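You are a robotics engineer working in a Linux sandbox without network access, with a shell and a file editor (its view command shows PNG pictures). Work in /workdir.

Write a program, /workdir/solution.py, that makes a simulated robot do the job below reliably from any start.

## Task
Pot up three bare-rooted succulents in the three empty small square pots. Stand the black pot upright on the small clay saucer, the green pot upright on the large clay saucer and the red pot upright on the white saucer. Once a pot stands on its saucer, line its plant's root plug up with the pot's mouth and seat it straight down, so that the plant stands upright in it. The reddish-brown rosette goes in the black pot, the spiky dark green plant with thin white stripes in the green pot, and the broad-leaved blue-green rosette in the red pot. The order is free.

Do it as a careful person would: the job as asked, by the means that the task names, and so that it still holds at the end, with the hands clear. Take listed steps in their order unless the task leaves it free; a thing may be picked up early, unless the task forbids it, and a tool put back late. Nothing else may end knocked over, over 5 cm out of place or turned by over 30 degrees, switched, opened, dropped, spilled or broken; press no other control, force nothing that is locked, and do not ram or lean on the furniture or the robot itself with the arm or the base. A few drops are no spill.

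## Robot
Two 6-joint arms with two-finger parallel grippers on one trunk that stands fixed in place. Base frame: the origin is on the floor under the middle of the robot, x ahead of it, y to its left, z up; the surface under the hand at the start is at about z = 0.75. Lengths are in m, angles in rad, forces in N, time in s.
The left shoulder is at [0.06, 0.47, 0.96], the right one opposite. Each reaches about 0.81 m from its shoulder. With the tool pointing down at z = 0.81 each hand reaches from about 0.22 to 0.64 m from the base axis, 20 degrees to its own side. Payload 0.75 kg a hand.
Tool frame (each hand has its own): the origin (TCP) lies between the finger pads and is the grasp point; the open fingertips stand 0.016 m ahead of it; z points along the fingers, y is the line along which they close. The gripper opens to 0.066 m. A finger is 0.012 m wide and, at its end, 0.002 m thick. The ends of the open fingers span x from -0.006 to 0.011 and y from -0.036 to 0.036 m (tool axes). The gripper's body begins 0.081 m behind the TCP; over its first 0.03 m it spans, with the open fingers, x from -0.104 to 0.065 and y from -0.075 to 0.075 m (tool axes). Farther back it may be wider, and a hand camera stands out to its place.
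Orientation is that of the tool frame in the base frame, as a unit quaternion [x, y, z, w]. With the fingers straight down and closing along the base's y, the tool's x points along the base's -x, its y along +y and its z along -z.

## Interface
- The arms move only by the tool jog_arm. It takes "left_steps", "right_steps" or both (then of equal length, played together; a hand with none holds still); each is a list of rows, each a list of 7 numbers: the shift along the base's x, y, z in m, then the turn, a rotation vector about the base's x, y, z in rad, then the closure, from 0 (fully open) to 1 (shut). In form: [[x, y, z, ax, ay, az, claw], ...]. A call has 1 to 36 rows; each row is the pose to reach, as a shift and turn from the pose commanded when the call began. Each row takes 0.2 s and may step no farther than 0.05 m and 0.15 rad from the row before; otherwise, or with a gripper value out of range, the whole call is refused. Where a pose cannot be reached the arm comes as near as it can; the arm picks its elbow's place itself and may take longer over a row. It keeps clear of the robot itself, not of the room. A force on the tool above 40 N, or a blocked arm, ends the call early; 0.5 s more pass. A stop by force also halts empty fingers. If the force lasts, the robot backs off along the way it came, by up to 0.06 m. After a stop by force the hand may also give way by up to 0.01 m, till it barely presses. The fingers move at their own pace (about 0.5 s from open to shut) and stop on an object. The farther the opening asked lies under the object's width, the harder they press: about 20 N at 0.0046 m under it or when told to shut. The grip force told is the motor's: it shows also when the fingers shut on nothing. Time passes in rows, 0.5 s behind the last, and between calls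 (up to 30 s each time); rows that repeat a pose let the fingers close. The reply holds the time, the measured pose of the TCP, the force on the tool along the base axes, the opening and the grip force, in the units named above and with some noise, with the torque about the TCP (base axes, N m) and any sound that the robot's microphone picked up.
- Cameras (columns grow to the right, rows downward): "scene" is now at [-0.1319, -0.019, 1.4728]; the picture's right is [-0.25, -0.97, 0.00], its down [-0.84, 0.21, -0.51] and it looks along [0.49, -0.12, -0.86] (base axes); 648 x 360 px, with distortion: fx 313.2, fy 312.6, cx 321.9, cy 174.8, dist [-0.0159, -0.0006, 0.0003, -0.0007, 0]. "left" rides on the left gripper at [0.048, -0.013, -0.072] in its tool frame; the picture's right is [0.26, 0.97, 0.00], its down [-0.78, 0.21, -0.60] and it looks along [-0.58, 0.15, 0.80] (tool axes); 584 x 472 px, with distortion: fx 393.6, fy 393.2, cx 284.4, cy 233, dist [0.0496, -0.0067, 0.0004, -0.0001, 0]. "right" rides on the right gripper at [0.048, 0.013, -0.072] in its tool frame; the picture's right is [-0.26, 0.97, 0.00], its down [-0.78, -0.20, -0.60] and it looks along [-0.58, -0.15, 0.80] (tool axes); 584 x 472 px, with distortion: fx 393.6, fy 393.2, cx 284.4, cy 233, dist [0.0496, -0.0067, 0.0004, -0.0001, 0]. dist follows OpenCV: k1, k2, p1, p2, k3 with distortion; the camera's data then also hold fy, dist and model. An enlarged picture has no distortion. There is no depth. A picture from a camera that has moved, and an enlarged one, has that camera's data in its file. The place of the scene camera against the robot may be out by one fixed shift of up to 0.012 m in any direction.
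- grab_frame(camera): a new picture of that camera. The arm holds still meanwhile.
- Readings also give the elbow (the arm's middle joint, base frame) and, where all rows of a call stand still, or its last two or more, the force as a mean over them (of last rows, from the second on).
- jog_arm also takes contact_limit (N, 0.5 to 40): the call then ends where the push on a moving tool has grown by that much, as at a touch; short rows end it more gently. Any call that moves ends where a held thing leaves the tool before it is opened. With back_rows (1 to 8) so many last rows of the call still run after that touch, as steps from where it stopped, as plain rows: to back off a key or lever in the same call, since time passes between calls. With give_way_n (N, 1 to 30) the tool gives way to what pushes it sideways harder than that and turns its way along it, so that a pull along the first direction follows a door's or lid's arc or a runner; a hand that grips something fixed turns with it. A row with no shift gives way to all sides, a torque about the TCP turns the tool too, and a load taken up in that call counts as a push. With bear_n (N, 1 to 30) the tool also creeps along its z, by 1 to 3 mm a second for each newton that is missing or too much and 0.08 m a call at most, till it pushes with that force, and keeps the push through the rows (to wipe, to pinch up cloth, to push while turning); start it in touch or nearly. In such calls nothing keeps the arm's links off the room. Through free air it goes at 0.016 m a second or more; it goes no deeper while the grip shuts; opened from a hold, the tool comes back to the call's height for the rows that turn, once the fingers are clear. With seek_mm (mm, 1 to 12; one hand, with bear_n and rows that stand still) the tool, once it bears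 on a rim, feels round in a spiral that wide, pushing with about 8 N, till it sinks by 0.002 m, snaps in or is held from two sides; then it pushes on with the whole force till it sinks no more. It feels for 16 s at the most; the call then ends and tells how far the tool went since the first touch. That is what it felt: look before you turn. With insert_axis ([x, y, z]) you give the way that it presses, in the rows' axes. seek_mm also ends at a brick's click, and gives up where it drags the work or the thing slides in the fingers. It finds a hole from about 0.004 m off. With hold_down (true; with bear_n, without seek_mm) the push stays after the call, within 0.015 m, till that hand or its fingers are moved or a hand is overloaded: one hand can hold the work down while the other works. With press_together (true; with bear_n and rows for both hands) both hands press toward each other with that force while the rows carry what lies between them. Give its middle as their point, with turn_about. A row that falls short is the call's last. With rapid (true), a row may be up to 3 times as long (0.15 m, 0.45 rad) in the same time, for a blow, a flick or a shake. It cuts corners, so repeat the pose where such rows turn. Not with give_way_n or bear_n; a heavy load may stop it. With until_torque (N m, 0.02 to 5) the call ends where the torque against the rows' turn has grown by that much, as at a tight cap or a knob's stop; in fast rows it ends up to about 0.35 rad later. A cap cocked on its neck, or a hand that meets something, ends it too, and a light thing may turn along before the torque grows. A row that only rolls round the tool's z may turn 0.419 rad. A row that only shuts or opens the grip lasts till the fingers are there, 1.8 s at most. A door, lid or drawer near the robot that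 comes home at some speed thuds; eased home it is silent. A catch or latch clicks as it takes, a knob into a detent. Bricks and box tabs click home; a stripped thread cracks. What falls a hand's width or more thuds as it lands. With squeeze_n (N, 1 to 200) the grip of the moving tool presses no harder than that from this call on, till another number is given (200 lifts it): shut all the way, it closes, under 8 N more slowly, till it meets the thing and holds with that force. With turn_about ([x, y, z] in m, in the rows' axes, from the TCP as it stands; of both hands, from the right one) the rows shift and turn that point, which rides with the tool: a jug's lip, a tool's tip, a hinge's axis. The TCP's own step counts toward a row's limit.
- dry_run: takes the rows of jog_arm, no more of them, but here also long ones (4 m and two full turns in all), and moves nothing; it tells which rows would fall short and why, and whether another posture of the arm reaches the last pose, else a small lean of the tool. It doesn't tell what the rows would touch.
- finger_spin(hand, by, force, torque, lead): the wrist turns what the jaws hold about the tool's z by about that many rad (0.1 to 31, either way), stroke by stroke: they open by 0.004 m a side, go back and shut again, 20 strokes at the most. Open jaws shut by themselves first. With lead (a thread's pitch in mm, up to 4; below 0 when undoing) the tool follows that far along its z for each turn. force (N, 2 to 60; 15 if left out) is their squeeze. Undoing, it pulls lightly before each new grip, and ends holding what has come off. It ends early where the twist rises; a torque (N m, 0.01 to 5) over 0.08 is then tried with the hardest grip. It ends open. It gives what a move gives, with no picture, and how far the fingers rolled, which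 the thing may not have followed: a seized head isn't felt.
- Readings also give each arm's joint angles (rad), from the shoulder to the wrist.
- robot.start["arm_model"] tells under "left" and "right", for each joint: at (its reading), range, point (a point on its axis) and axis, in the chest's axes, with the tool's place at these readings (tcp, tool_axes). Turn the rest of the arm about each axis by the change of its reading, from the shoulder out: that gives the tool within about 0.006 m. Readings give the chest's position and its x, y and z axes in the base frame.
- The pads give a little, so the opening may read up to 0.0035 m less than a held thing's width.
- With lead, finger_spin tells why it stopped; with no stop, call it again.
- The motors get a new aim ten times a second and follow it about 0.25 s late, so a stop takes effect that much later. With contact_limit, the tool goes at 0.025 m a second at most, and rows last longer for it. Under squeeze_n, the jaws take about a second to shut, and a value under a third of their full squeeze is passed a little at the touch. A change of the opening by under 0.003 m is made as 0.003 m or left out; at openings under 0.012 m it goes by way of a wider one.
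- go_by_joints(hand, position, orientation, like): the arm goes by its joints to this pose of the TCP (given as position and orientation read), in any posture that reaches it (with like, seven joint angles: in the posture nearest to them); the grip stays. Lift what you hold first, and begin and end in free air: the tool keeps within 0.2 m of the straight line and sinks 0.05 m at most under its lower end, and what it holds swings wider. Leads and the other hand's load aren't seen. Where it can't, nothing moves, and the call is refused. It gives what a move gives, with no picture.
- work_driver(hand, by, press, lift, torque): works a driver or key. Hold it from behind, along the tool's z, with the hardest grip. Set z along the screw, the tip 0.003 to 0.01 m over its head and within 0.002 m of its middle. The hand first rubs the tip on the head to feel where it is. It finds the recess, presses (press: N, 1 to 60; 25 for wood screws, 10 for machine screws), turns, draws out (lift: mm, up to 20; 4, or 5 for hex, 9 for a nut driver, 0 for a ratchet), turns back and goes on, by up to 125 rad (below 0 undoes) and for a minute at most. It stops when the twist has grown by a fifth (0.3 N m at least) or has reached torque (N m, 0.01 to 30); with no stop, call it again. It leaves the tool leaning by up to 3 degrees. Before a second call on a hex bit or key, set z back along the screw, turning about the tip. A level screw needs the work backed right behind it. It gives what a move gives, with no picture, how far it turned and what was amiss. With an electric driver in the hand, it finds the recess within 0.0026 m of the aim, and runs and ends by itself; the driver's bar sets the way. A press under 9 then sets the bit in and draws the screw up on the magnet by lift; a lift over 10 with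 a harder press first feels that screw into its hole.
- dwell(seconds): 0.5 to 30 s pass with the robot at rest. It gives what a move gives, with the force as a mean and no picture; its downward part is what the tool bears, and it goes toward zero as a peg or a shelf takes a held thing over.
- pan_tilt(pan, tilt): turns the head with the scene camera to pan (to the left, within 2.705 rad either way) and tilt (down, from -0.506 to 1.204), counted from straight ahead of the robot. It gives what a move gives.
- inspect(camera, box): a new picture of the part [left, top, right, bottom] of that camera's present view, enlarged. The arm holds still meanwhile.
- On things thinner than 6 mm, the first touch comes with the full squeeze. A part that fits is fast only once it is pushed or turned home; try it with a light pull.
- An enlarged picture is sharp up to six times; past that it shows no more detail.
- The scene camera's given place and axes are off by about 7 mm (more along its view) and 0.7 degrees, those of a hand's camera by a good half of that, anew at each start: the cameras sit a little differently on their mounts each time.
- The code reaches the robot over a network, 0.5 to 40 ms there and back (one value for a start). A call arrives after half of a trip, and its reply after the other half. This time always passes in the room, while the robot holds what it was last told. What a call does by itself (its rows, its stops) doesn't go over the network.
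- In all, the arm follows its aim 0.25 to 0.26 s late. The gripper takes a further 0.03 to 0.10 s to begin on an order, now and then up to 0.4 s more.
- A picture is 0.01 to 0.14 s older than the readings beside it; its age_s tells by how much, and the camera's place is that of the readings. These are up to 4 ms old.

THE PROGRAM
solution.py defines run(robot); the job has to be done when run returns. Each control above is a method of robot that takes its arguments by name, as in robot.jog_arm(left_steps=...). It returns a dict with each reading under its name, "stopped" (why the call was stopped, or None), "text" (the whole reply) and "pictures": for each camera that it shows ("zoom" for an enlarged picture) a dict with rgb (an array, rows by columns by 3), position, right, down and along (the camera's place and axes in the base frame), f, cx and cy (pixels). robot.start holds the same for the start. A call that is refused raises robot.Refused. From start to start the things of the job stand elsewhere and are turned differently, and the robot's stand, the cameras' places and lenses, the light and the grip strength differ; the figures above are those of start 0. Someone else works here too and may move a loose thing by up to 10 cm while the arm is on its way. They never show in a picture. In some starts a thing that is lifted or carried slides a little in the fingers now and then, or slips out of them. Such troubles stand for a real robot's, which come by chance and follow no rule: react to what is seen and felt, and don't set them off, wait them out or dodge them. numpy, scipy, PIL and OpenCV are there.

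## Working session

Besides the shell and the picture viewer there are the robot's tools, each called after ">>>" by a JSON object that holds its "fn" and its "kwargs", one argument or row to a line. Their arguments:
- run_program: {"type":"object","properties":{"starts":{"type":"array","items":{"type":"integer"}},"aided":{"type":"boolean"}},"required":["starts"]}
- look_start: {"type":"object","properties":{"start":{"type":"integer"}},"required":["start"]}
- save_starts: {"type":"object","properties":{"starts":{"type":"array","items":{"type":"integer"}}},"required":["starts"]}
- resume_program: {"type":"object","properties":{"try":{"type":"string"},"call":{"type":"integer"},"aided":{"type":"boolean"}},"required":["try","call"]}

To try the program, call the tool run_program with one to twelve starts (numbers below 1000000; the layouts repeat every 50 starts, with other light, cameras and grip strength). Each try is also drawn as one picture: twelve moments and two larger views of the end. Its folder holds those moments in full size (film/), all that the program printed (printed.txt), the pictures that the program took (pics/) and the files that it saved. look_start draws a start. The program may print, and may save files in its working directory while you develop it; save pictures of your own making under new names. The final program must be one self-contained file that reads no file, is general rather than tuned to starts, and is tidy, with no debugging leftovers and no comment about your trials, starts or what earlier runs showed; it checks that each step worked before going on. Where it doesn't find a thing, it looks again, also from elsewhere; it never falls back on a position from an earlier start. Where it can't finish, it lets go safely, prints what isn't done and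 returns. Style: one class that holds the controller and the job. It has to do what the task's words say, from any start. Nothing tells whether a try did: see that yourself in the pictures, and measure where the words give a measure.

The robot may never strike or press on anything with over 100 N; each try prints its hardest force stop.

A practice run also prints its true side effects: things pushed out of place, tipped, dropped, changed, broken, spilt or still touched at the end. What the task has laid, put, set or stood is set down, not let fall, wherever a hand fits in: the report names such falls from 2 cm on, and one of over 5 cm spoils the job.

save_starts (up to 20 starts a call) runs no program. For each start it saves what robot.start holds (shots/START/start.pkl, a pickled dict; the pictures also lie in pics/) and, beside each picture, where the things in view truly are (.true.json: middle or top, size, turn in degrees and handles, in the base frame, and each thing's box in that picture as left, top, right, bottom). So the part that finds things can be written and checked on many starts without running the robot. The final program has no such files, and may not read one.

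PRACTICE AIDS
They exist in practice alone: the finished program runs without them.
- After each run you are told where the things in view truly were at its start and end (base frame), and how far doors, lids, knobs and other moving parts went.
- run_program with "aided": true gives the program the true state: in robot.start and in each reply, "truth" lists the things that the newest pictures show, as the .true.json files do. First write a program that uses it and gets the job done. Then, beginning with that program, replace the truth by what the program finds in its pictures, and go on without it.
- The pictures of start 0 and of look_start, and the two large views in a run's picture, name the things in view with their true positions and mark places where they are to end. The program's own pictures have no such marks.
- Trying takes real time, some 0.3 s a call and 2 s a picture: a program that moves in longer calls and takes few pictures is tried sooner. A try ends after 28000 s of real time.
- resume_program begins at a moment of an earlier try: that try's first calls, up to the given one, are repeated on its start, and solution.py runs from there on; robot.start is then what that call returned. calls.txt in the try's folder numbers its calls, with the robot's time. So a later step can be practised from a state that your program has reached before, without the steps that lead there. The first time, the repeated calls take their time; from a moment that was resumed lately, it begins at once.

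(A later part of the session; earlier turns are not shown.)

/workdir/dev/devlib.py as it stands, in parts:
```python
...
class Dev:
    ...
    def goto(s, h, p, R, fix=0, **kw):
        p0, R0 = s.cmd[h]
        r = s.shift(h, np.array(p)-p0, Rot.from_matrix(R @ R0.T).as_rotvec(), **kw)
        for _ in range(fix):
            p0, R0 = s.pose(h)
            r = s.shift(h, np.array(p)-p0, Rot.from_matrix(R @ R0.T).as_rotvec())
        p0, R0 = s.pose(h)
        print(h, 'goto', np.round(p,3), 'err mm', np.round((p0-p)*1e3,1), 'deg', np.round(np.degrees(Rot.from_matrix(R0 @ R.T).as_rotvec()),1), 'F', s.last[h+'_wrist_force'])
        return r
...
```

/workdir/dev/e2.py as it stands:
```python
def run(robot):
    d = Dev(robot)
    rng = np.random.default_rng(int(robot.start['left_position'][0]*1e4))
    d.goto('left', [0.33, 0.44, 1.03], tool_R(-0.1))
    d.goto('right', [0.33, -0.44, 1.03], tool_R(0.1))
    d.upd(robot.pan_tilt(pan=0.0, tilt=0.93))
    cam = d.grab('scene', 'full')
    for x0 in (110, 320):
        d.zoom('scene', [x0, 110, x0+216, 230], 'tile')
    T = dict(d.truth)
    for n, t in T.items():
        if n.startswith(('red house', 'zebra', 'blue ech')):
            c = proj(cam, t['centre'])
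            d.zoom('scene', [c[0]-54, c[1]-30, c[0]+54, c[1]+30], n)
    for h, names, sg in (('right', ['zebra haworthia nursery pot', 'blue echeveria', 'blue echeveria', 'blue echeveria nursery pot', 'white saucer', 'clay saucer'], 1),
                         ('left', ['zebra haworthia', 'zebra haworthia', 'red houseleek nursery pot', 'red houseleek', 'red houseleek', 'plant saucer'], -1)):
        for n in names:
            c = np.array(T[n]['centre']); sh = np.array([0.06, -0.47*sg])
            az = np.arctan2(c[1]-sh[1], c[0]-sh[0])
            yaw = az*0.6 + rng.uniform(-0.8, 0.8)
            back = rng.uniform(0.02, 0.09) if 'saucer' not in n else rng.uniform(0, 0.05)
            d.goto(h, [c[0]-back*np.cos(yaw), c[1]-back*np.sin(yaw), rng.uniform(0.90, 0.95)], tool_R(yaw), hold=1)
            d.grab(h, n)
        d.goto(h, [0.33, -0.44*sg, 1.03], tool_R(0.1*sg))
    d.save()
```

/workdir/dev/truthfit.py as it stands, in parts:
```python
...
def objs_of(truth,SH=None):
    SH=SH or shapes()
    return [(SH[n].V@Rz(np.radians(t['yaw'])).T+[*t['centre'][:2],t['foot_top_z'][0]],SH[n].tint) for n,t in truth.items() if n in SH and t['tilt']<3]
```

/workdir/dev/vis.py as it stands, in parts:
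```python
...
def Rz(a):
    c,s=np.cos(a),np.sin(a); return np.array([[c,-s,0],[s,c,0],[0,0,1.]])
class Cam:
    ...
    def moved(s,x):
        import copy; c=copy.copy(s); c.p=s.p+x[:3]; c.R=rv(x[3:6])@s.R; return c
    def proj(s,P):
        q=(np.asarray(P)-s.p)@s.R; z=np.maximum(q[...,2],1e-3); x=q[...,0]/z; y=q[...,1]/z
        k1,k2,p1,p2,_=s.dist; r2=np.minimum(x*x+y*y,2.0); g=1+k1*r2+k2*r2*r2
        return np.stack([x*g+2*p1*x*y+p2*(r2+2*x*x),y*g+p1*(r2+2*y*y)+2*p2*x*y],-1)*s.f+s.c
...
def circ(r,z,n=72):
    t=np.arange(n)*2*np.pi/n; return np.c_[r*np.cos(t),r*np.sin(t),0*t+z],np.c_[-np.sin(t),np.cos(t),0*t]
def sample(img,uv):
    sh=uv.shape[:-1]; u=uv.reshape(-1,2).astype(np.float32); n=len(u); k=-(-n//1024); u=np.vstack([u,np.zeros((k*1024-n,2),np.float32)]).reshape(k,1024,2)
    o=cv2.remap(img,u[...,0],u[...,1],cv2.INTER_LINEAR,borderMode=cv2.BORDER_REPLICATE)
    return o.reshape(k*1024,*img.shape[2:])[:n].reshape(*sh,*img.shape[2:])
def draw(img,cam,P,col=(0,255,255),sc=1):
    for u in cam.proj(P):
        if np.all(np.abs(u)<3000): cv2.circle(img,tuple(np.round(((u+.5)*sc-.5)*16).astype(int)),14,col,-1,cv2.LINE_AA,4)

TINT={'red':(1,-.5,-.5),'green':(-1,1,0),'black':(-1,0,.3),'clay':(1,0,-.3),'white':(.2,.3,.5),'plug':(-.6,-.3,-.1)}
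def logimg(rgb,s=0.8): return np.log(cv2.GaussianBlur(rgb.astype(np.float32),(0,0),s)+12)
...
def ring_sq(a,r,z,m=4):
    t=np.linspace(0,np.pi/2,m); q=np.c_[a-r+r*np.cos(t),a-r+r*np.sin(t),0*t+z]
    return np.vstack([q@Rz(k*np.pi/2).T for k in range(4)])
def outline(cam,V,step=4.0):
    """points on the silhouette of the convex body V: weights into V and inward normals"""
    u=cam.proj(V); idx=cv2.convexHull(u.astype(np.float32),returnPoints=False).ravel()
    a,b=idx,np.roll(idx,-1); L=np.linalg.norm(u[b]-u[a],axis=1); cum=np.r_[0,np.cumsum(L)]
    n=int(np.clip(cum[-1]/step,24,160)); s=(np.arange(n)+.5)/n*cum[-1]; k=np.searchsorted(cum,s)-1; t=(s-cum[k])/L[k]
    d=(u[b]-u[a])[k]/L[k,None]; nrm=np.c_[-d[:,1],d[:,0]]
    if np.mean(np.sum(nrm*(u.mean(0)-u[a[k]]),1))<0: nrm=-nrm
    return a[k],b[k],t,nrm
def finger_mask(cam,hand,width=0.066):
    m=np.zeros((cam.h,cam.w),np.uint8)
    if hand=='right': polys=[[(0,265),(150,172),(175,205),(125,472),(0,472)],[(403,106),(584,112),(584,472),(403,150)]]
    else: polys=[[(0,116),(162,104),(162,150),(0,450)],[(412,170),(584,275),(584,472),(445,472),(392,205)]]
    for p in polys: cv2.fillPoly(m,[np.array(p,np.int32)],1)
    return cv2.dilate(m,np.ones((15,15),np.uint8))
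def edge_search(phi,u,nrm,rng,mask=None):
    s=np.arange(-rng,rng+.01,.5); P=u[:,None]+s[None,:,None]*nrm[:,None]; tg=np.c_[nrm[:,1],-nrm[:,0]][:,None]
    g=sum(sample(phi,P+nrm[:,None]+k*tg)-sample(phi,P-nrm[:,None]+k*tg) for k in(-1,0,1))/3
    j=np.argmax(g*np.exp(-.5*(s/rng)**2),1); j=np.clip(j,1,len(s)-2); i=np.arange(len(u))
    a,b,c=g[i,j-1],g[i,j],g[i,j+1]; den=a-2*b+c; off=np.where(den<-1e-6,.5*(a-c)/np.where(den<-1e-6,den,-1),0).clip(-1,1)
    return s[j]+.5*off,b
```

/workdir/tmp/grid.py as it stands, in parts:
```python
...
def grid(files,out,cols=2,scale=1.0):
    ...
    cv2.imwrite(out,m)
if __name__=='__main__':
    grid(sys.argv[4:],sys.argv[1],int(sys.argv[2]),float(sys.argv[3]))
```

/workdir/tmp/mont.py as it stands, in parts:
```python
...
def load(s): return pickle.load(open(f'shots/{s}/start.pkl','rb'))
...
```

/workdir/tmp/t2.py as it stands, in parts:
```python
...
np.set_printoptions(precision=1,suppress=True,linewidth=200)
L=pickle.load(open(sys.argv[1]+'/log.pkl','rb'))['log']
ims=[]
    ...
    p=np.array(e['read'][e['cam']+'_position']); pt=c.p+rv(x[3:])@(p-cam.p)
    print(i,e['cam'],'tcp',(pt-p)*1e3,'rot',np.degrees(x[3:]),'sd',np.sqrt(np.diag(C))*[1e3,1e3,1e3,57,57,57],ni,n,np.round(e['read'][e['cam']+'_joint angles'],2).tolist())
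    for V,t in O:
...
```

View /workdir/tmp/g1.png

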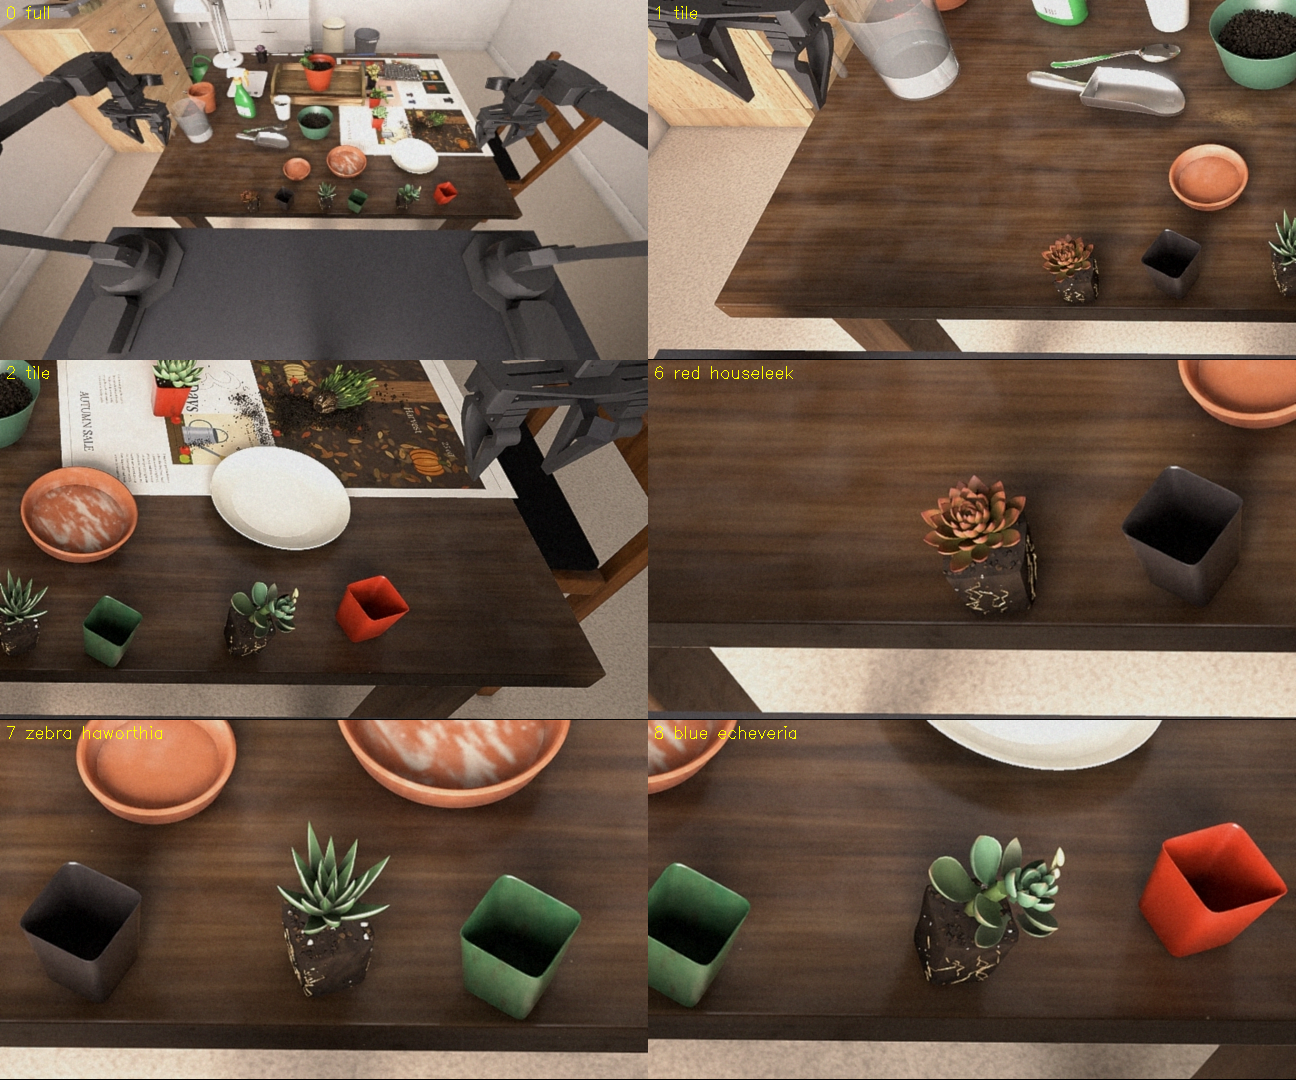

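View /workdir/tmp/g.png

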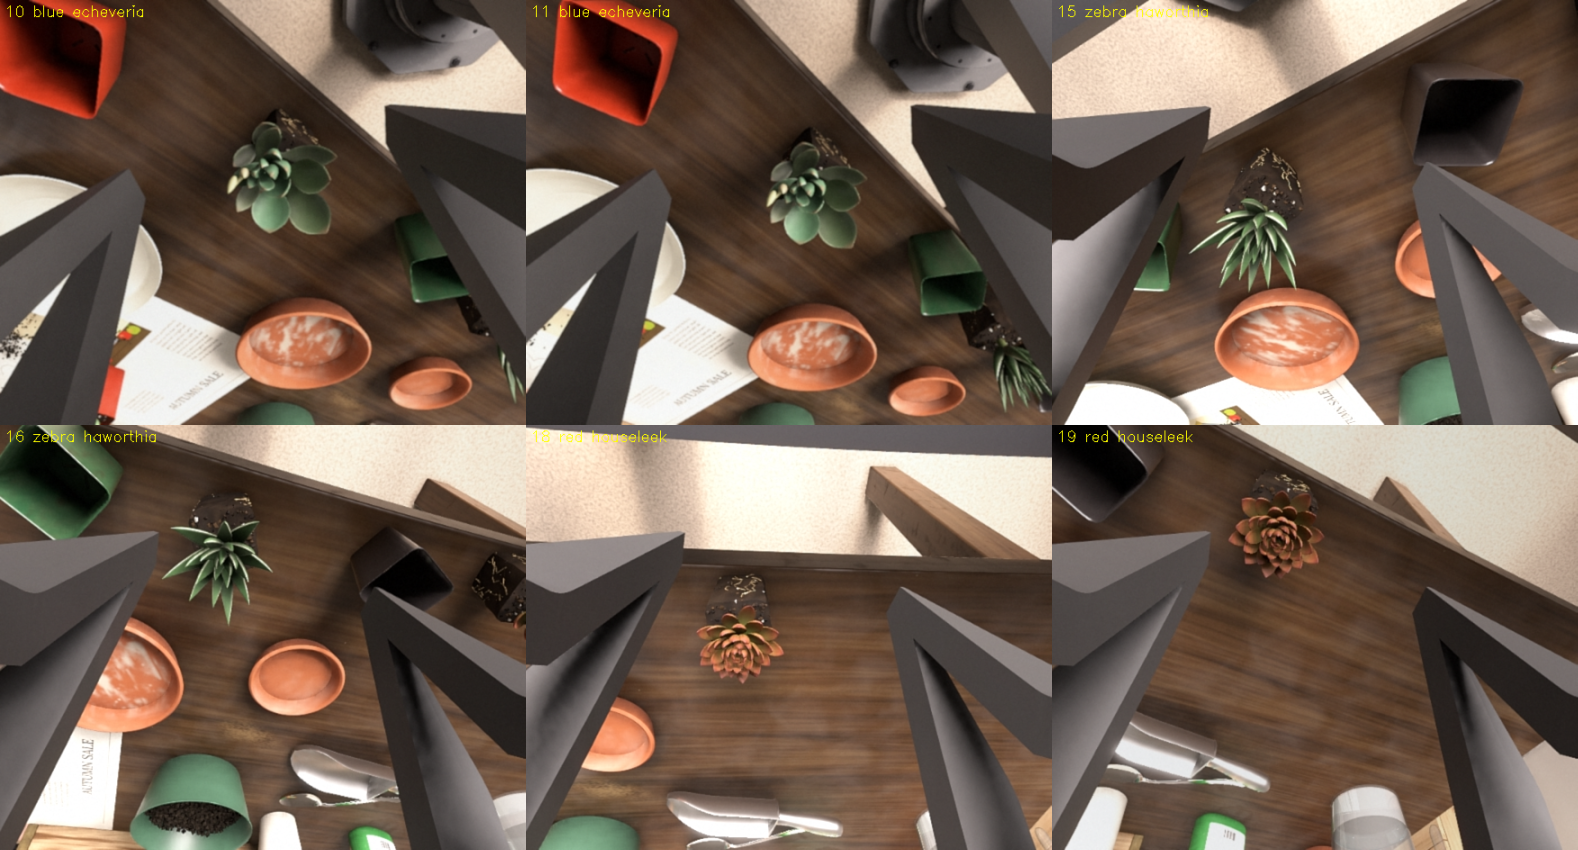

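```bash
cd /workdir; cat > dev/calib.py <<'E'
import sys,glob; sys.path[:0]=['dev','tmp']
from vis import *
np.set_printoptions(precision=2,suppress=True,linewidth=200)
NAMES=['a','r','b','rb','hp', 's1b','s1r','s1h','s1t', 's2b','s2r','s2h','s2t','s3b','s3r','s3h']
P0=np.array([.0255,.005,.0195,.004,.058, .040,.05,.0175,.0495, .06,.075,.025,.074,.055,.0888,.021])
def shapes(q):
    P=dict(zip(NAMES,q)); c=lambda r,z:circ(r,z,48)[0]
    pot=np.vstack([ring_sq(P['b'],P['rb'],0),ring_sq(P['a'],P['r'],P['hp'])])
    return {'plant saucer':(np.vstack([c(P['s1b'],0),c(P['s1r'],P['s1h']),c(P['s1t'],.02)]),'clay'),'clay saucer':(np.vstack([c(P['s2b'],0),c(P['s2r'],P['s2h']),c(P['s2t'],.028)]),'clay'),
    'white saucer':(np.vstack([c(P['s3b'],0),c(P['s3r'],P['s3h'])]),'white'),
    'red houseleek nursery pot':(pot,'black'),'zebra haworthia nursery pot':(pot,'green'),'blue echeveria nursery pot':(pot,'red')}
def place(V,t): return V@Rz(np.radians(t['yaw'])).T+[*t['centre'][:2],t['foot_top_z'][0]]
class Im:
    def __init__(s,e):
        s.e=e; s.cam=Cam(e['pic']); lg=logimg(s.cam.rgb); s.lg=lg.astype(np.float16)
        m=finger_mask(s.cam,e['cam']) if e['cam']!='scene' else np.zeros((s.cam.h,s.cam.w),np.uint8)
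        m[:4]=m[-4:]=1; m[:,:4]=m[:,-4:]=1; s.mask=m
    def phi(s,t): return s.lg.astype(np.float32)@np.array(TINT[t],np.float32)
    def pts(s,c,SH):
        for n,(V,tint) in SH.items():
            t=s.e['truth'][n]; W=place(V,t)
            if np.min((W-c.p)@c.R[:,2])<0.03: continue
            u=c.proj(W)
            if u[:,0].max()<0 or u[:,1].max()<0 or u[:,0].min()>c.w or u[:,1].min()>c.h: continue
            a,b,k,nr=outline(c,W); yield n,a,b,k[:,None],nr,W[a]*(1-k[:,None])+W[b]*k[:,None],tint
    def coarse(s,x,SH,search):
        c=s.cam.moved(x); sh=np.stack(np.meshgrid(*[np.arange(-search,search+1,2.)]*2),-1).reshape(-1,2); sc=np.zeros(len(sh))
        for n,a,b,k,nr,P,tint in s.pts(c,SH):
            u=c.proj(P[::2])[None]+sh[:,None]; nr=nr[::2]; ph=cv2.GaussianBlur(s.phi(tint),(0,0),2)
            sc+=(np.clip(sample(ph,u+4*nr)-sample(ph,u-4*nr),-.1,.5)*(sample(s.mask,u)==0)).sum(1)
        d=sh[np.argmax(sc)]; x=x.copy(); x[3:]+=c.R@np.array([d[1]/c.f[1],-d[0]/c.f[0],0]); return x
    def match(s,x,SH,rng):
        c=s.cam.moved(x); out=[]
        for n,a,b,k,nr,P,tint in s.pts(c,SH):
            u=c.proj(P); ok=sample(s.mask,u)==0
            if ok.sum()<4: continue
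            d,g=edge_search(s.phi(tint),u,nr,rng); ok&=g>0.08
            out.append((n,a[ok],b[ok],k[ok],nr[ok],(u+d[:,None]*nr)[ok],g[ok]))
        s.M=out
    def res(s,x,SH):
        c=s.cam.moved(x); r=[np.zeros(0)]
        for n,a,b,k,nr,U,g in s.M:
            V=SH[n][0]; r.append(np.sum((c.proj(place(V[a]*(1-k)+V[b]*k,s.e['truth'][n]))-U)*nr,1))
        return np.concatenate(r)
    def g(s): return np.concatenate([np.zeros(0)]+[m[-1] for m in s.M])
def lin(group,x,SH,rng,prior):
    f=lambda x,SH:np.concatenate([i.res(x,SH) for i in group]); r=f(x,SH); g=np.concatenate([i.g() for i in group])
    J=np.column_stack([(f(x+1e-5*e,SH)-r)/1e-5 for e in np.eye(6)]); w=np.minimum(g/.3,1)/(1+(r/(rng/3))**2)**2*.3
    W=np.diag(1/np.repeat(prior,3)**2)
    return f,r,J,w,J.T@(J*w[:,None])+W,J.T@(w*r)+W@x
def solve(group,x,SH,rngs,prior):
    for rng in rngs:
        for i in group: i.match(x,SH,rng)
        for it in range(3):
            f,r,J,w,H,b=lin(group,x,SH,rng,prior); x=x-np.linalg.solve(H,b)
    return x,np.linalg.inv(H),int(np.sum(np.abs(r)<1)),len(r)
if __name__=='__main__':
    G=[]; q=P0.copy(); SH=shapes(q)
    for run in sorted(glob.glob('runs/006_start*')):
        L=pickle.load(open(run+'/log.pkl','rb'))['log']; I=[Im(e) for e in L]
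        x=I[0].coarse(np.zeros(6),SH,16); x,*_=solve(I[:1],x,SH,(4,3,2),(.015,.03)); x,*_=solve(I[1:3],x,SH,(6,4,3),(.015,.03)); x,C,a,b=solve(I[1:9],x,SH,(5,3,3),(.015,.03))
        print(run,x*[1e3,1e3,1e3,57,57,57],a,b); G.append([run,list(range(1,9)),I[1:9],x,(.015,.03)])
        for k in range(9,len(I)):
            x=I[k].coarse(np.zeros(6),SH,44); x,C,a,b=solve(I[k:k+1],x,SH,(8,5,3,2),(.015,.08)); G.append([run,[k],I[k:k+1],x,(.015,.08)])
    for outer in range(4):
        Hs=np.diag(1/np.full(len(q),.002)**2); bs=Hs@(q-P0); SH=shapes(q); SD=[shapes(q+1e-5*e) for e in np.eye(len(q))]
        for g in G:
            g[3],C,a,b=solve(g[2],g[3],SH,(3,),g[4]); g[5:]=[C,a,b]
            f,r,J,w,H,bb=lin(g[2],g[3],SH,3,g[4]); K=np.column_stack([(f(g[3],S)-r)/1e-5 for S in SD]); B=J.T@(K*w[:,None])
            Hs+=K.T@(K*w[:,None])-B.T@np.linalg.solve(H,B); bs+=K.T@(w*r)-B.T@np.linalg.solve(H,bb)
        q=q-np.linalg.solve(Hs,bs); print(dict(zip(NAMES,np.round(q*1e3,2).tolist())),sum(g[6] for g in G),sum(g[7] for g in G))
    pickle.dump(dict(q=q,G=[(g[0],g[1],g[3],g[5],g[6],g[7]) for g in G]),open('dev/calib.pkl','wb'))
E
time python3 dev/calib.py
```

```text
runs/006_start0 [ 8.12  3.79  0.08 -0.84  0.32  0.55] 755 1470
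runs/006_start1 [ 3.56  6.9  -8.68 -0.36  0.59 -0.63] 764 1451
runs/006_start10 [ 5.39  1.85 14.16  0.28  0.34 -0.41] 619 1239
runs/006_start11 [-1.98 -1.98  8.51  0.05  0.29  0.36] 697 1178
runs/006_start2 [ 2.75 -3.95  6.19  0.17 -0.14  0.59] 741 1514
runs/006_start3 [ 7.69 -1.39  3.62  0.66  0.72  0.29] 706 1282
runs/006_start4 [12.66  3.39 -7.1  -0.22  0.37 -0.75] 763 1525
runs/006_start5 [-7.08 -2.67 19.73 -0.09  0.39  0.4 ] 804 1291
runs/006_start6 [-2.75  5.44  0.17 -0.55  0.23  0.14] 980 1608
runs/006_start7 [ 9.55 -2.78  8.99 -0.49 -0.19 -0.63] 734 1425
runs/006_start8 [ 5.76  1.1  12.26 -0.14  1.05  0.45] 708 1282
runs/006_start9 [11.08  4.86  3.42  0.2   0.15  0.13] 824 1454
{'a': 25.52, 'r': 5.66, 'b': 19.77, 'rb': 4.68, 'hp': 57.74, 's1b': 40.36, 's1r': 50.05, 's1h': 17.79, 's1t': 49.61, 's2b': 60.37, 's2r': 75.06, 's2h': 25.28, 's2t': 74.27, 's3b': 55.5, 's3r': 89.38, 's3h': 20.34} 24613 38572
{'a': 25.55, 'r': 6.12, 'b': 19.93, 'rb': 5.07, 'hp': 57.6, 's1b': 40.94, 's1r': 50.08, 's1h': 17.96, 's1t': 49.66, 's2b': 60.8, 's2r': 75.07, 's2h': 25.38, 's2t': 74.37, 's3b': 56.0, 's3r': 89.74, 's3h': 19.74} 25969 38844
{'a': 25.56, 'r': 6.43, 'b': 20.07, 'rb': 5.39, 'hp': 57.5, 's1b': 41.7, 's1r': 50.11, 's1h': 18.16, 's1t': 49.71, 's2b': 61.33, 's2r': 75.09, 's2h': 25.43, 's2t': 74.44, 's3b': 55.9, 's3r': 89.91, 's3h': 19.34} 27873 39390
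{'a': 25.57, 'r': 6.64, 'b': 20.16, 'rb': 5.6, 'hp': 57.48, 's1b': 42.32, 's1r': 50.12, 's1h': 18.39, 's1t': 49.74, 's2b': 62.08, 's2r': 75.1, 's2h': 25.5, 's2t': 74.49, 's3b': 55.72, 's3r': 89.98, 's3h': 19.15} 28931 39951
real	1m17.103s
user	0m56.345s
sys	0m21.635s
```

```bash
cd /workdir; sed -i 's/^P0=.*/P0=np.array([.0255,.007,.0202,.006,.0575, .043,.0501,.0186,.0497, .064,.0751,.0255,.0745,.055,.0895,.0195])/; s/for outer in range(4)/for outer in range(9)/' dev/calib.py; python3 dev/calib.py | tail -2
cat > tmp/t3.py <<'E'
import sys; sys.path[:0]=['dev','tmp']
from calib import *; from grid import grid
C=pickle.load(open('dev/calib.pkl','rb')); SH=shapes(C['q']); ims=[]
for run,ks in (('runs/006_start6',[2,3,4]),('runs/006_start3',[13,14,20])):
    L=pickle.load(open(run+'/log.pkl','rb'))['log']
    for k in ks:
        x=[g[2] for g in C['G'] if g[0]==run and k in g[1]][0]; I=Im(L[k]); c=I.cam.moved(x); im=np.ascontiguousarray(c.rgb[...,::-1])
        for p in I.pts(c,SH): draw(im,c,p[5][::2])
        ims.append(im)
grid(ims,'tmp/g.png',3,0.8)
E
python3 tmp/t3.py
```

```text
{'a': 25.56, 'r': 7.09, 'b': 20.58, 'rb': 6.58, 'hp': 57.2, 's1b': 43.34, 's1r': 50.18, 's1h': 18.38, 's1t': 48.92, 's2b': 65.18, 's2r': 75.1, 's2h': 25.77, 's2t': 74.29, 's3b': 55.31, 's3r': 90.09, 's3h': 18.29} 34402 40672
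{'a': 25.56, 'r': 7.07, 'b': 20.59, 'rb': 6.58, 'hp': 57.25, 's1b': 43.34, 's1r': 50.18, 's1h': 18.39, 's1t': 48.9, 's2b': 65.2, 's2r': 75.11, 's2h': 25.78, 's2t': 74.28, 's3b': 55.19, 's3r': 90.09, 's3h': 18.25} 34440 40679
```

View /workdir/tmp/g.png

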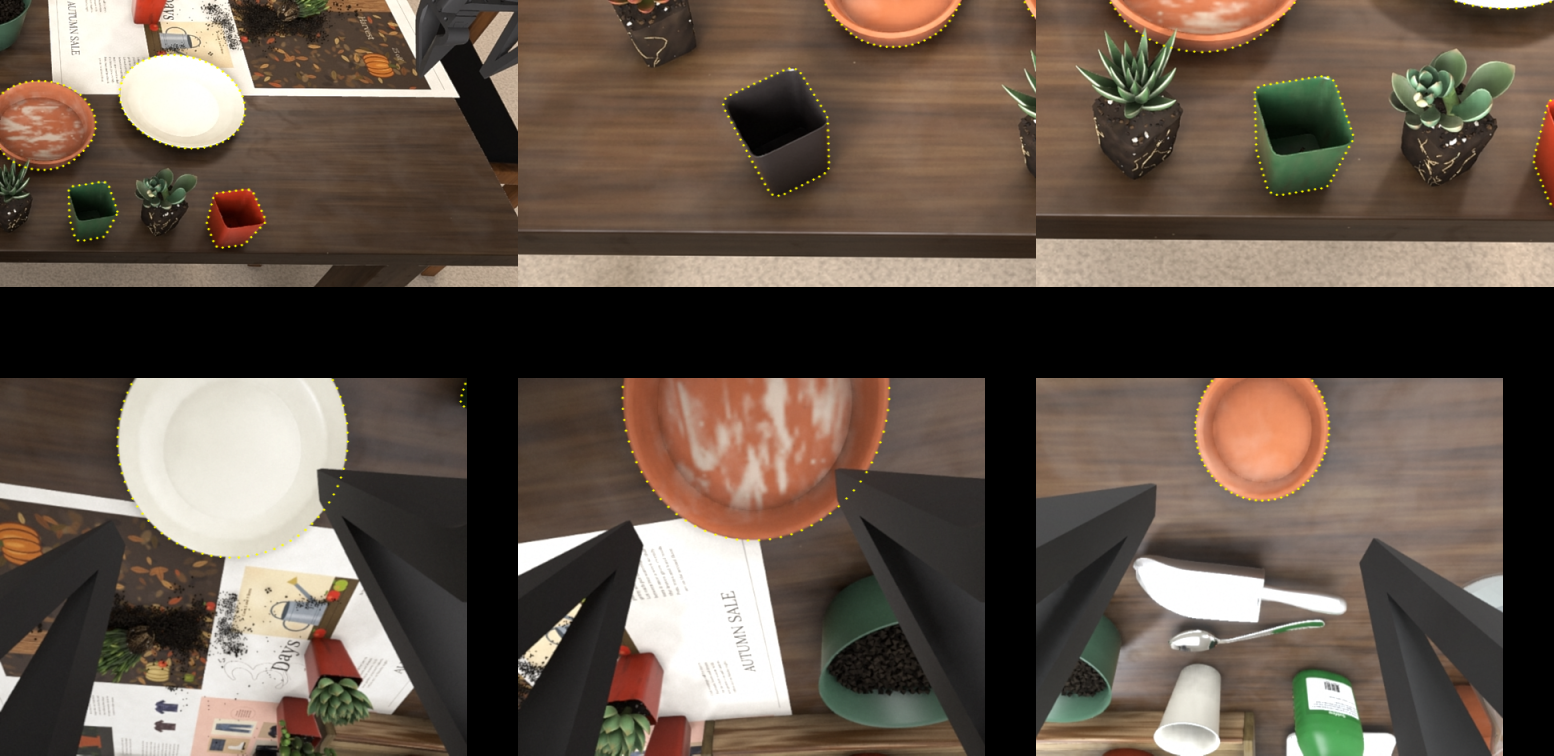

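```bash
cd /workdir; cat > dev/kin.py <<'E'
import numpy as np
from scipy.spatial.transform import Rotation as Rot
J6=[0,1,3,4,5,6]
def fk(model,q,chest=np.array([0,0,.96])):
    R=np.eye(3); t=np.zeros(3); pts=[];axs=[]
    for j in J6:
        p=R@np.array(model['point'][j])+t; a=R@np.array(model['axis'][j]); a/=np.linalg.norm(a); pts.append(p+chest); axs.append(a)
        D=Rot.from_rotvec(a*(q[j]-model['at'][j])).as_matrix(); R=D@R; t=D@(t-p)+p
    return R@np.array(model['tcp'])+t+chest,R@np.array(model['tool_axes']).T,np.array(pts),np.array(axs)
def jac(pts,axs,p): return np.vstack([np.cross(axs,p-pts).T,axs.T])
E
cat > dev/armfit.py <<'E'
import sys; sys.path[:0]=['dev','tmp']
from vis import *; from kin import *
np.set_printoptions(precision=2,suppress=True,linewidth=200)
C=pickle.load(open('dev/calib.pkl','rb')); D={}
for run,ks,x,Cv,a,b in C['G']:
    if len(ks)>1: continue
    if run not in D: D[run]=pickle.load(open(run+'/log.pkl','rb'))
rows=[]
for run,ks,x,Cv,a,b in C['G']:
    if len(ks)>1 or a<.6*b: continue
    e=D[run]['log'][ks[0]]; h=e['cam']; m=D[run]['start']['arm_model'][h]; q=e['read'][h+'_joint angles']
    p,R,pts,axs=fk(m,q); cam=Cam(e['pic']); J=jac(pts,axs,cam.p)
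    M=np.zeros((6,6)); M[:3,:3]=M[3:,3:]=R
    # gravity torques of point masses at elbow, wrist, hand
    g=np.array([0,0,-9.81]); tq=lambda P,n:np.r_[np.sum(np.cross(P-pts[:n],g)*axs[:n],1),np.zeros(6-n)]
    tau=0.6*tq(pts[2],2)+0.6*tq(pts[4],4)+0.7*tq(p-.1*R[:,2],6)
    prior=np.diag(1/np.repeat([.015,.08],3)**2); Hm=np.linalg.inv(Cv)-prior
    xx=np.linalg.lstsq(Hm+prior*1e-3,np.linalg.inv(Cv)@x,rcond=None)[0]
    Cm=np.linalg.inv(Hm+prior*1e-3)+np.diag(np.repeat([.0005,.001],3)**2)
    rows.append(dict(key=(run,h),x=xx,C=Cm,J=J,M=M,tau=tau,q=q,fkerr=p-np.array(e['read'][h+'_position']),F=e['read'][h+'_wrist_force'],T=e['read'][h+'_wrist_torque'],p=p,pts=pts,axs=axs))
print('fk err',np.abs([r['fkerr'] for r in rows]).max(0)*1e3,len(rows))
pickle.dump(rows,open('dev/rows.pkl','wb'))
keys=sorted({r['key'] for r in rows}); n=len(keys)
def fit(glob,sd_q=.03,play=0.):
    ng=glob(rows[0]).shape[1]; N=12*n+ng; H=np.diag(1/np.r_[np.tile(np.r_[[sd_q]*6,[.003]*3,[.006]*3],n),[1]*ng]**2); b=np.zeros(N); As=[]
    for r in rows:
        A=np.zeros((6,N)); k=keys.index(r['key']); A[:,12*k:12*k+6]=r['J']; A[:,12*k+6:12*k+12]=r['M']; A[:,12*n:]=glob(r); W=np.linalg.inv(r['C']+r['J']@r['J'].T*play**2); H+=A.T@W@A; b+=A.T@W@r['x']; As.append((A,W))
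    z=np.linalg.solve(H,b); res=[r['x']-A@z for r,(A,W) in zip(rows,As)]; chi=[e@W@e for e,(A,W) in zip(res,As)]
    print('chi2 mean',np.mean(chi),'median',np.median(chi),'glob',z[12*n:]*1e3)
    return z,res
fit(lambda r:np.zeros((6,0)))
z,res=fit(lambda r:r['J']*r['tau'])
for k,key in enumerate(keys): print(key,np.degrees(z[12*k:12*k+6]),z[12*k+6:12*k+9]*1e3,np.degrees(z[12*k+9:12*k+12]))
for r,e in list(zip(rows,res))[:24]: print(r['key'][1],e*[1e3,1e3,1e3,57,57,57],np.sqrt(np.diag(r['C']))*[1e3,1e3,1e3,57,57,57],np.degrees(np.linalg.solve(r['J'],e)))
E
python3 dev/armfit.py
```

```text
fk err [0.78 0.72 0.85] 141
chi2 mean 24.883988678274658 median 9.683989367870911 glob []
chi2 mean 24.653175233125808 median 10.118197650828415 glob [   0.      0.02   -1.73 -292.93 -103.09    5.54]
('runs/006_start0', 'left') [ 0.13 -0.92  0.51  0.8  -0.85  1.53] [ 1.13 -1.08  3.76] [-0.18 -0.56 -0.06]
('runs/006_start0', 'right') [-0.69  0.14 -0.42  1.11  3.47 -2.08] [-6.6   2.48  0.16] [ 0.5   0.34 -0.12]
('runs/006_start1', 'left') [ 0.72 -0.43  0.07 -1.66  0.17 -0.4 ] [ 2.87 -0.19  0.29] [-0.17  0.42  0.01]
('runs/006_start1', 'right') [-0.5   0.05 -0.08  1.03  0.88  0.15] [-3.    2.35  5.04] [ 0.28 -0.1  -0.03]
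('runs/006_start10', 'left') [ 0.71 -0.06  0.23 -1.88 -0.88  1.48] [-4.99 -2.1   0.98] [ 0.38  0.62 -0.01]
('runs/006_start10', 'right') [ 0.48  1.05 -0.98 -4.58  1.32 -1.04] [2.76 0.77 7.47] [-0.28 -1.36 -0.05]
('runs/006_start11', 'left') [ 0.58  0.63 -1.45 -3.3   2.77  1.44] [ 2.33 -2.05  1.62] [ 0.03  0.93 -0.03]
('runs/006_start11', 'right') [ 0.1  -1.07  1.43  3.57  0.01  1.87] [ 2.03 -6.98 -0.59] [0.13 0.06 0.16]
('runs/006_start2', 'left') [-0.81  1.51 -2.44 -0.64  4.4  -1.44] [  1.79  -4.17 -10.53] [ 0.42 -0.02  0.1 ]
('runs/006_start2', 'right') [ 0.49 -0.18  0.49 -1.35 -0.83  0.09] [-1.72  0.83  9.71] [ 0.39 -0.24 -0.01]
('runs/006_start3', 'left') [-0.43  0.18  0.08  0.45  0.91  0.11] [ 0.39 -0.16  3.77] [-0.15  0.06 -0.01]
('runs/006_start3', 'right') [-0.02  0.27  0.76 -0.33  0.14  0.35] [-4.12  2.61 -6.12] [ 0.22  0.18 -0.03]
('runs/006_start4', 'left') [-0.66 -0.34  0.81  2.54 -0.37  0.08] [ 6.61  1.32 -4.2 ] [ 0.11 -0.35 -0.03]
('runs/006_start4', 'right') [-0.7  -0.17 -0.25 -0.26  2.59 -0.73] [ 0.38  0.17 -0.54] [ 0.11  0.47 -0.03]
('runs/006_start5', 'left') [ 0.26  0.12  0.18 -1.27 -0.05  3.45] [ 2.91  2.96 -1.17] [-0.32  0.66 -0.18]
('runs/006_start5', 'right') [ 1.84  0.74 -0.7  -5.43  0.07  2.46] [ 1.64  5.29 -0.68] [ 0.25 -0.23  0.04]
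('runs/006_start6', 'left') [-0.98 -0.43 -0.24  5.17 -0.09 -0.4 ] [ 2.76  4.14 -0.35] [ 0.9   0.44 -0.02]
('runs/006_start6', 'right') [-0.74 -0.11 -0.02  2.47  0.06  1.29] [-5.02  0.45  3.4 ] [-0.25 -0.34  0.03]
('runs/006_start7', 'left') [ 0.74  0.77  0.89 -2.74 -1.02 -0.48] [-0.88 -6.88  0.43] [-0.08  0.33  0.1 ]
('runs/006_start7', 'right') [ 0.06  0.06 -0.12 -0.68  0.44  0.67] [-1.63  1.81 -6.25] [0.05 0.21 0.01]
('runs/006_start8', 'left') [ 0.35 -0.26 -0.32 -2.2   2.03 -1.4 ] [-5.35 -3.45  5.55] [-0.11  0.47  0.12]
('runs/006_start8', 'right') [ 1.08  0.68 -1.07 -3.17  1.28  3.81] [0.06 2.76 4.1 ] [ 0.05 -0.07  0.12]
('runs/006_start9', 'left') [-0.9  -0.77  0.38  1.9   1.11  4.6 ] [ 2.38 -1.24  0.85] [ 0.02 -0.15 -0.16]
('runs/006_start9', 'right') [ 0.04 -0.34 -0.26 -0.35  1.2   2.81] [2.02 0.97 1.36] [-0.37  0.3   0.11]
right [-1.54 -2.57  0.31 -0.32 -0.26 -0.08] [1.06 0.92 1.5  0.15 0.24 0.13] [ 0.12 -0.51  0.66 -0.42 -0.    0.35]
right [ 0.38 -4.52  5.47  0.68  0.44  0.57] [1.05 1.38 1.24 0.21 0.23 0.17] [-0.62 -1.07  0.48  0.75  0.21 -1.51]
right [ 0.32 -1.08  0.74 -0.08  0.09  0.06] [2.45 2.13 3.3  0.32 0.69 0.2 ] [-0.14 -0.12  0.02  0.03  0.21 -0.21]
right [ 2.19  0.07 -2.68  0.33 -0.21  0.04] [0.81 1.64 1.1  0.43 0.16 0.19] [-0.28  0.6   0.09  0.31 -0.97 -0.45]
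right [ 2.38 -6.5   0.69  2.1   0.37 -2.09] [9.96 8.12 2.6  1.5  2.01 2.52] [-1.83  0.06 -0.13  2.28  0.03 -0.52]
right [-12.16   1.14  -4.03  -0.29  -2.7    0.74] [8.89 1.7  2.39 0.27 1.94 0.71] [ 1.5  -2.97  5.64 -2.08 -4.45  0.98]
left [-3.57 -0.75 -0.94 -0.06 -0.62  0.09] [1.12 0.73 0.97 0.13 0.22 0.1 ] [ 0.63 -0.31  0.57 -0.54 -0.65  0.92]
left [ 1.08 -1.25 -0.62 -0.03  0.15 -0.08] [0.82 0.64 1.04 0.11 0.18 0.09] [-0.06  0.37 -0.46  0.15  0.15 -0.19]
left [ 1.59 -0.06  5.43 -0.3   0.87  0.28] [1.02 2.53 1.7  0.79 0.26 0.33] [-0.45 -0.05 -0.87  0.92  1.18 -0.46]
left [ 21.51 -19.22 -13.78   3.64   2.21  -1.82] [325.2  282.43 423.27  79.92  87.65  13.58] [ 1.6   7.57 -9.06 -2.34  5.19  0.67]
left [ 1.03  3.39 -4.64  0.12 -1.25 -2.38] [ 48.59  50.71 138.15   4.5   26.83   5.03] [-0.11  0.09  0.64 -0.85 -1.75 -2.14]
left [-15.71  -0.06  -5.47   0.15  -3.31   0.34] [4.23 0.96 1.73 0.17 0.93 0.13] [ 1.65 -4.04  7.49 -2.18 -6.    2.1 ]
right [-0.43 -0.45 -0.    0.03 -0.11 -0.01] [1.06 0.8  1.05 0.12 0.22 0.09] [ 0.02 -0.15  0.21 -0.07 -0.15  0.05]
right [ 1.48 -1.02  0.72  0.12  0.18  0.05] [1.12 1.12 1.23 0.14 0.24 0.12] [-0.41  0.11 -0.24  0.21  0.23 -0.54]
right [ 1.48 -1.15  0.74  0.1   0.22  0.09] [1.1  1.58 1.29 0.18 0.25 0.19] [-0.42  0.09 -0.22  0.23  0.25 -0.61]
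right [-1.52  1.14 -1.95 -0.09 -0.43  0.02] [1.47 0.83 1.06 0.21 0.39 0.1 ] [ 0.23 -0.3   0.71 -0.08 -0.85  0.23]
right [-1.16  0.17 -0.67  0.15 -0.26 -0.21] [3.6  2.22 1.56 0.46 0.81 0.49] [ 0.06 -0.32  0.62  0.01 -0.61  0.27]
right [ 2.98 -1.23  0.66  0.16  0.72  0.19] [3.21 2.55 1.56 0.57 0.73 0.2 ] [ -0.39   6.11 -12.24   0.62   6.58  -0.37]
left [-0.57 -0.56 -0.81 -0.   -0.22  0.07] [0.95 0.79 0.81 0.12 0.17 0.1 ] [ 0.14  0.01  0.13 -0.18 -0.27  0.25]
left [ 1.29  3.89 -0.03 -0.64  0.2  -0.35] [1.36 2.18 1.34 0.36 0.28 0.17] [-0.48 -0.7   1.22  0.53 -0.95 -0.93]
left [ 0.12  0.73 -0.17 -0.1   0.08 -0.09] [1.31 1.62 1.08 0.26 0.3  0.21] [-0.09 -0.09  0.2   0.13 -0.13 -0.21]
left [ 19.32 -10.36  13.31   2.41   5.39   0.77] [193.54  22.73  41.06   6.21  36.39  18.55] [  0.67   5.41 -10.07  -0.76  10.54   1.88]
left [ 3.67  2.56 -2.98 -1.26  0.61  1.56] [474.34 474.34 474.34 144.2  144.2  144.2 ] [-0.96  0.55 -0.02  1.44 -0.36  0.23]
left [ 5.04  0.87  2.76 -0.1   1.36  0.04] [3.72 1.03 1.25 0.22 0.9  0.14] [-0.61  1.21 -2.42  0.82  2.33 -0.71]
```

```bash
cd /workdir; cat > tmp/t4.py <<'E'
import sys; sys.path[:0]=['dev','tmp']
from vis import *; from grid import grid
ims=[]
for s,h in ((3,'right'),(5,'left')):
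    d=pickle.load(open(f'shots/{s}/start.pkl','rb')); cam=Cam(d['pictures'][h]); p=np.array(d[h+'_position']); R=Rot.from_quat(d[h+'_orientation']).as_matrix()
    print((cam.p-p)@R, R.T@cam.R)
    im=cv2.resize(np.ascontiguousarray(cam.rgb[...,::-1]),None,fx=1.5,fy=1.5,interpolation=cv2.INTER_CUBIC); im=(255*(im/255.)**.7).astype(np.uint8)
    for sg in (-1,1):
        draw(im,cam,np.array([[x,sg*.033,z] for x in (-.006,.006) for z in (.016,0.,-.02)])@R.T+p,sc=1.5)
    ims.append(im)
grid(ims,'tmp/g.png',2,1)
for s in range(8):
    d=pickle.load(open(f'shots/{s}/start.pkl','rb'))
    for h in ('left','right'):
        cam=Cam(d['pictures'][h]); p=np.array(d[h+'_position']); R=Rot.from_quat(d[h+'_orientation']).as_matrix()
        print(s,h,np.round((cam.p-p)@R*1e3,1),np.round((R.T@cam.R)[:,2],3),cam.f,cam.c,cam.dist,cam.rgb.shape,d[h+'_gripper_width'])
E
python3 tmp/t4.py
```

```text
[ 0.04783558  0.01296442 -0.07249339] [[-0.25600454 -0.77675332 -0.57542675]
 [ 0.96667414 -0.20467985 -0.15377668]
 [ 0.00166829 -0.59561769  0.80326632]]
[ 0.04887012 -0.01158735 -0.07113076] [[ 2.56070644e-01 -7.76267168e-01 -5.76053044e-01]
 [ 9.66657869e-01  2.05250846e-01  1.53116472e-01]
 [-6.23915717e-04 -5.96054841e-01  8.02943483e-01]]
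0 left [ 46.5 -13.1 -71.2] [-0.577  0.153  0.802] [393.6 393.2] [284.4 233. ] [ 0.0496 -0.0067  0.0004 -0.0001  0.    ] (472, 584, 3) 0.066
0 right [ 47.8  12.4 -72.7] [-0.578 -0.153  0.802] [393.6 393.2] [284.4 233. ] [ 0.0496 -0.0067  0.0004 -0.0001  0.    ] (472, 584, 3) 0.066
1 left [ 47.1 -12.1 -71.1] [-0.576  0.152  0.803] [393.6 393.2] [284.4 233. ] [ 0.0496 -0.0067  0.0004 -0.0001  0.    ] (472, 584, 3) 0.0659
1 right [ 47.7  12.9 -72.4] [-0.575 -0.154  0.804] [393.6 393.2] [284.4 233. ] [ 0.0496 -0.0067  0.0004 -0.0001  0.    ] (472, 584, 3) 0.0659
2 left [ 49.2 -13.8 -71.1] [-0.577  0.153  0.803] [393.6 393.2] [284.4 233. ] [ 0.0496 -0.0067  0.0004 -0.0001  0.    ] (472, 584, 3) 0.066
2 right [ 49.   12.7 -72.6] [-0.577 -0.152  0.802] [393.6 393.2] [284.4 233. ] [ 0.0496 -0.0067  0.0004 -0.0001  0.    ] (472, 584, 3) 0.066
3 left [ 47.8 -11.5 -71.3] [-0.576  0.152  0.804] [393.6 393.2] [284.4 233. ] [ 0.0496 -0.0067  0.0004 -0.0001  0.    ] (472, 584, 3) 0.0659
3 right [ 47.8  13.  -72.5] [-0.575 -0.154  0.803] [393.6 393.2] [284.4 233. ] [ 0.0496 -0.0067  0.0004 -0.0001  0.    ] (472, 584, 3) 0.0659
4 left [ 46.9 -12.7 -71.2] [-0.576  0.155  0.803] [393.6 393.2] [284.4 233. ] [ 0.0496 -0.0067  0.0004 -0.0001  0.    ] (472, 584, 3) 0.0659
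4 right [ 47.9  12.6 -72.6] [-0.576 -0.152  0.803] [393.6 393.2] [284.4 233. ] [ 0.0496 -0.0067  0.0004 -0.0001  0.    ] (472, 584, 3) 0.0659
5 left [ 48.9 -11.6 -71.1] [-0.576  0.153  0.803] [393.6 393.2] [284.4 233. ] [ 0.0496 -0.0067  0.0004 -0.0001  0.    ] (472, 584, 3) 0.0659
5 right [ 48.3  13.2 -72.5] [-0.576 -0.152  0.803] [393.6 393.2] [284.4 233. ] [ 0.0496 -0.0067  0.0004 -0.0001  0.    ] (472, 584, 3) 0.0659
6 left [ 46.5 -12.  -70.8] [-0.575  0.154  0.803] [393.6 393.2] [284.4 233. ] [ 0.0496 -0.0067  0.0004 -0.0001  0.    ] (472, 584, 3) 0.066
6 right [ 47.9  12.5 -72.2] [-0.576 -0.152  0.804] [393.6 393.2] [284.4 233. ] [ 0.0496 -0.0067  0.0004 -0.0001  0.    ] (472, 584, 3) 0.066
7 left [ 47.5 -14.4 -71.1] [-0.577  0.154  0.802] [393.6 393.2] [284.4 233. ] [ 0.0496 -0.0067  0.0004 -0.0001  0.    ] (472, 584, 3) 0.0659
7 right [ 48.3  12.  -72.5] [-0.577 -0.152  0.803] [393.6 393.2] [284.4 233. ] [ 0.0496 -0.0067  0.0004 -0.0001  0.    ] (472, 584, 3) 0.0659
```

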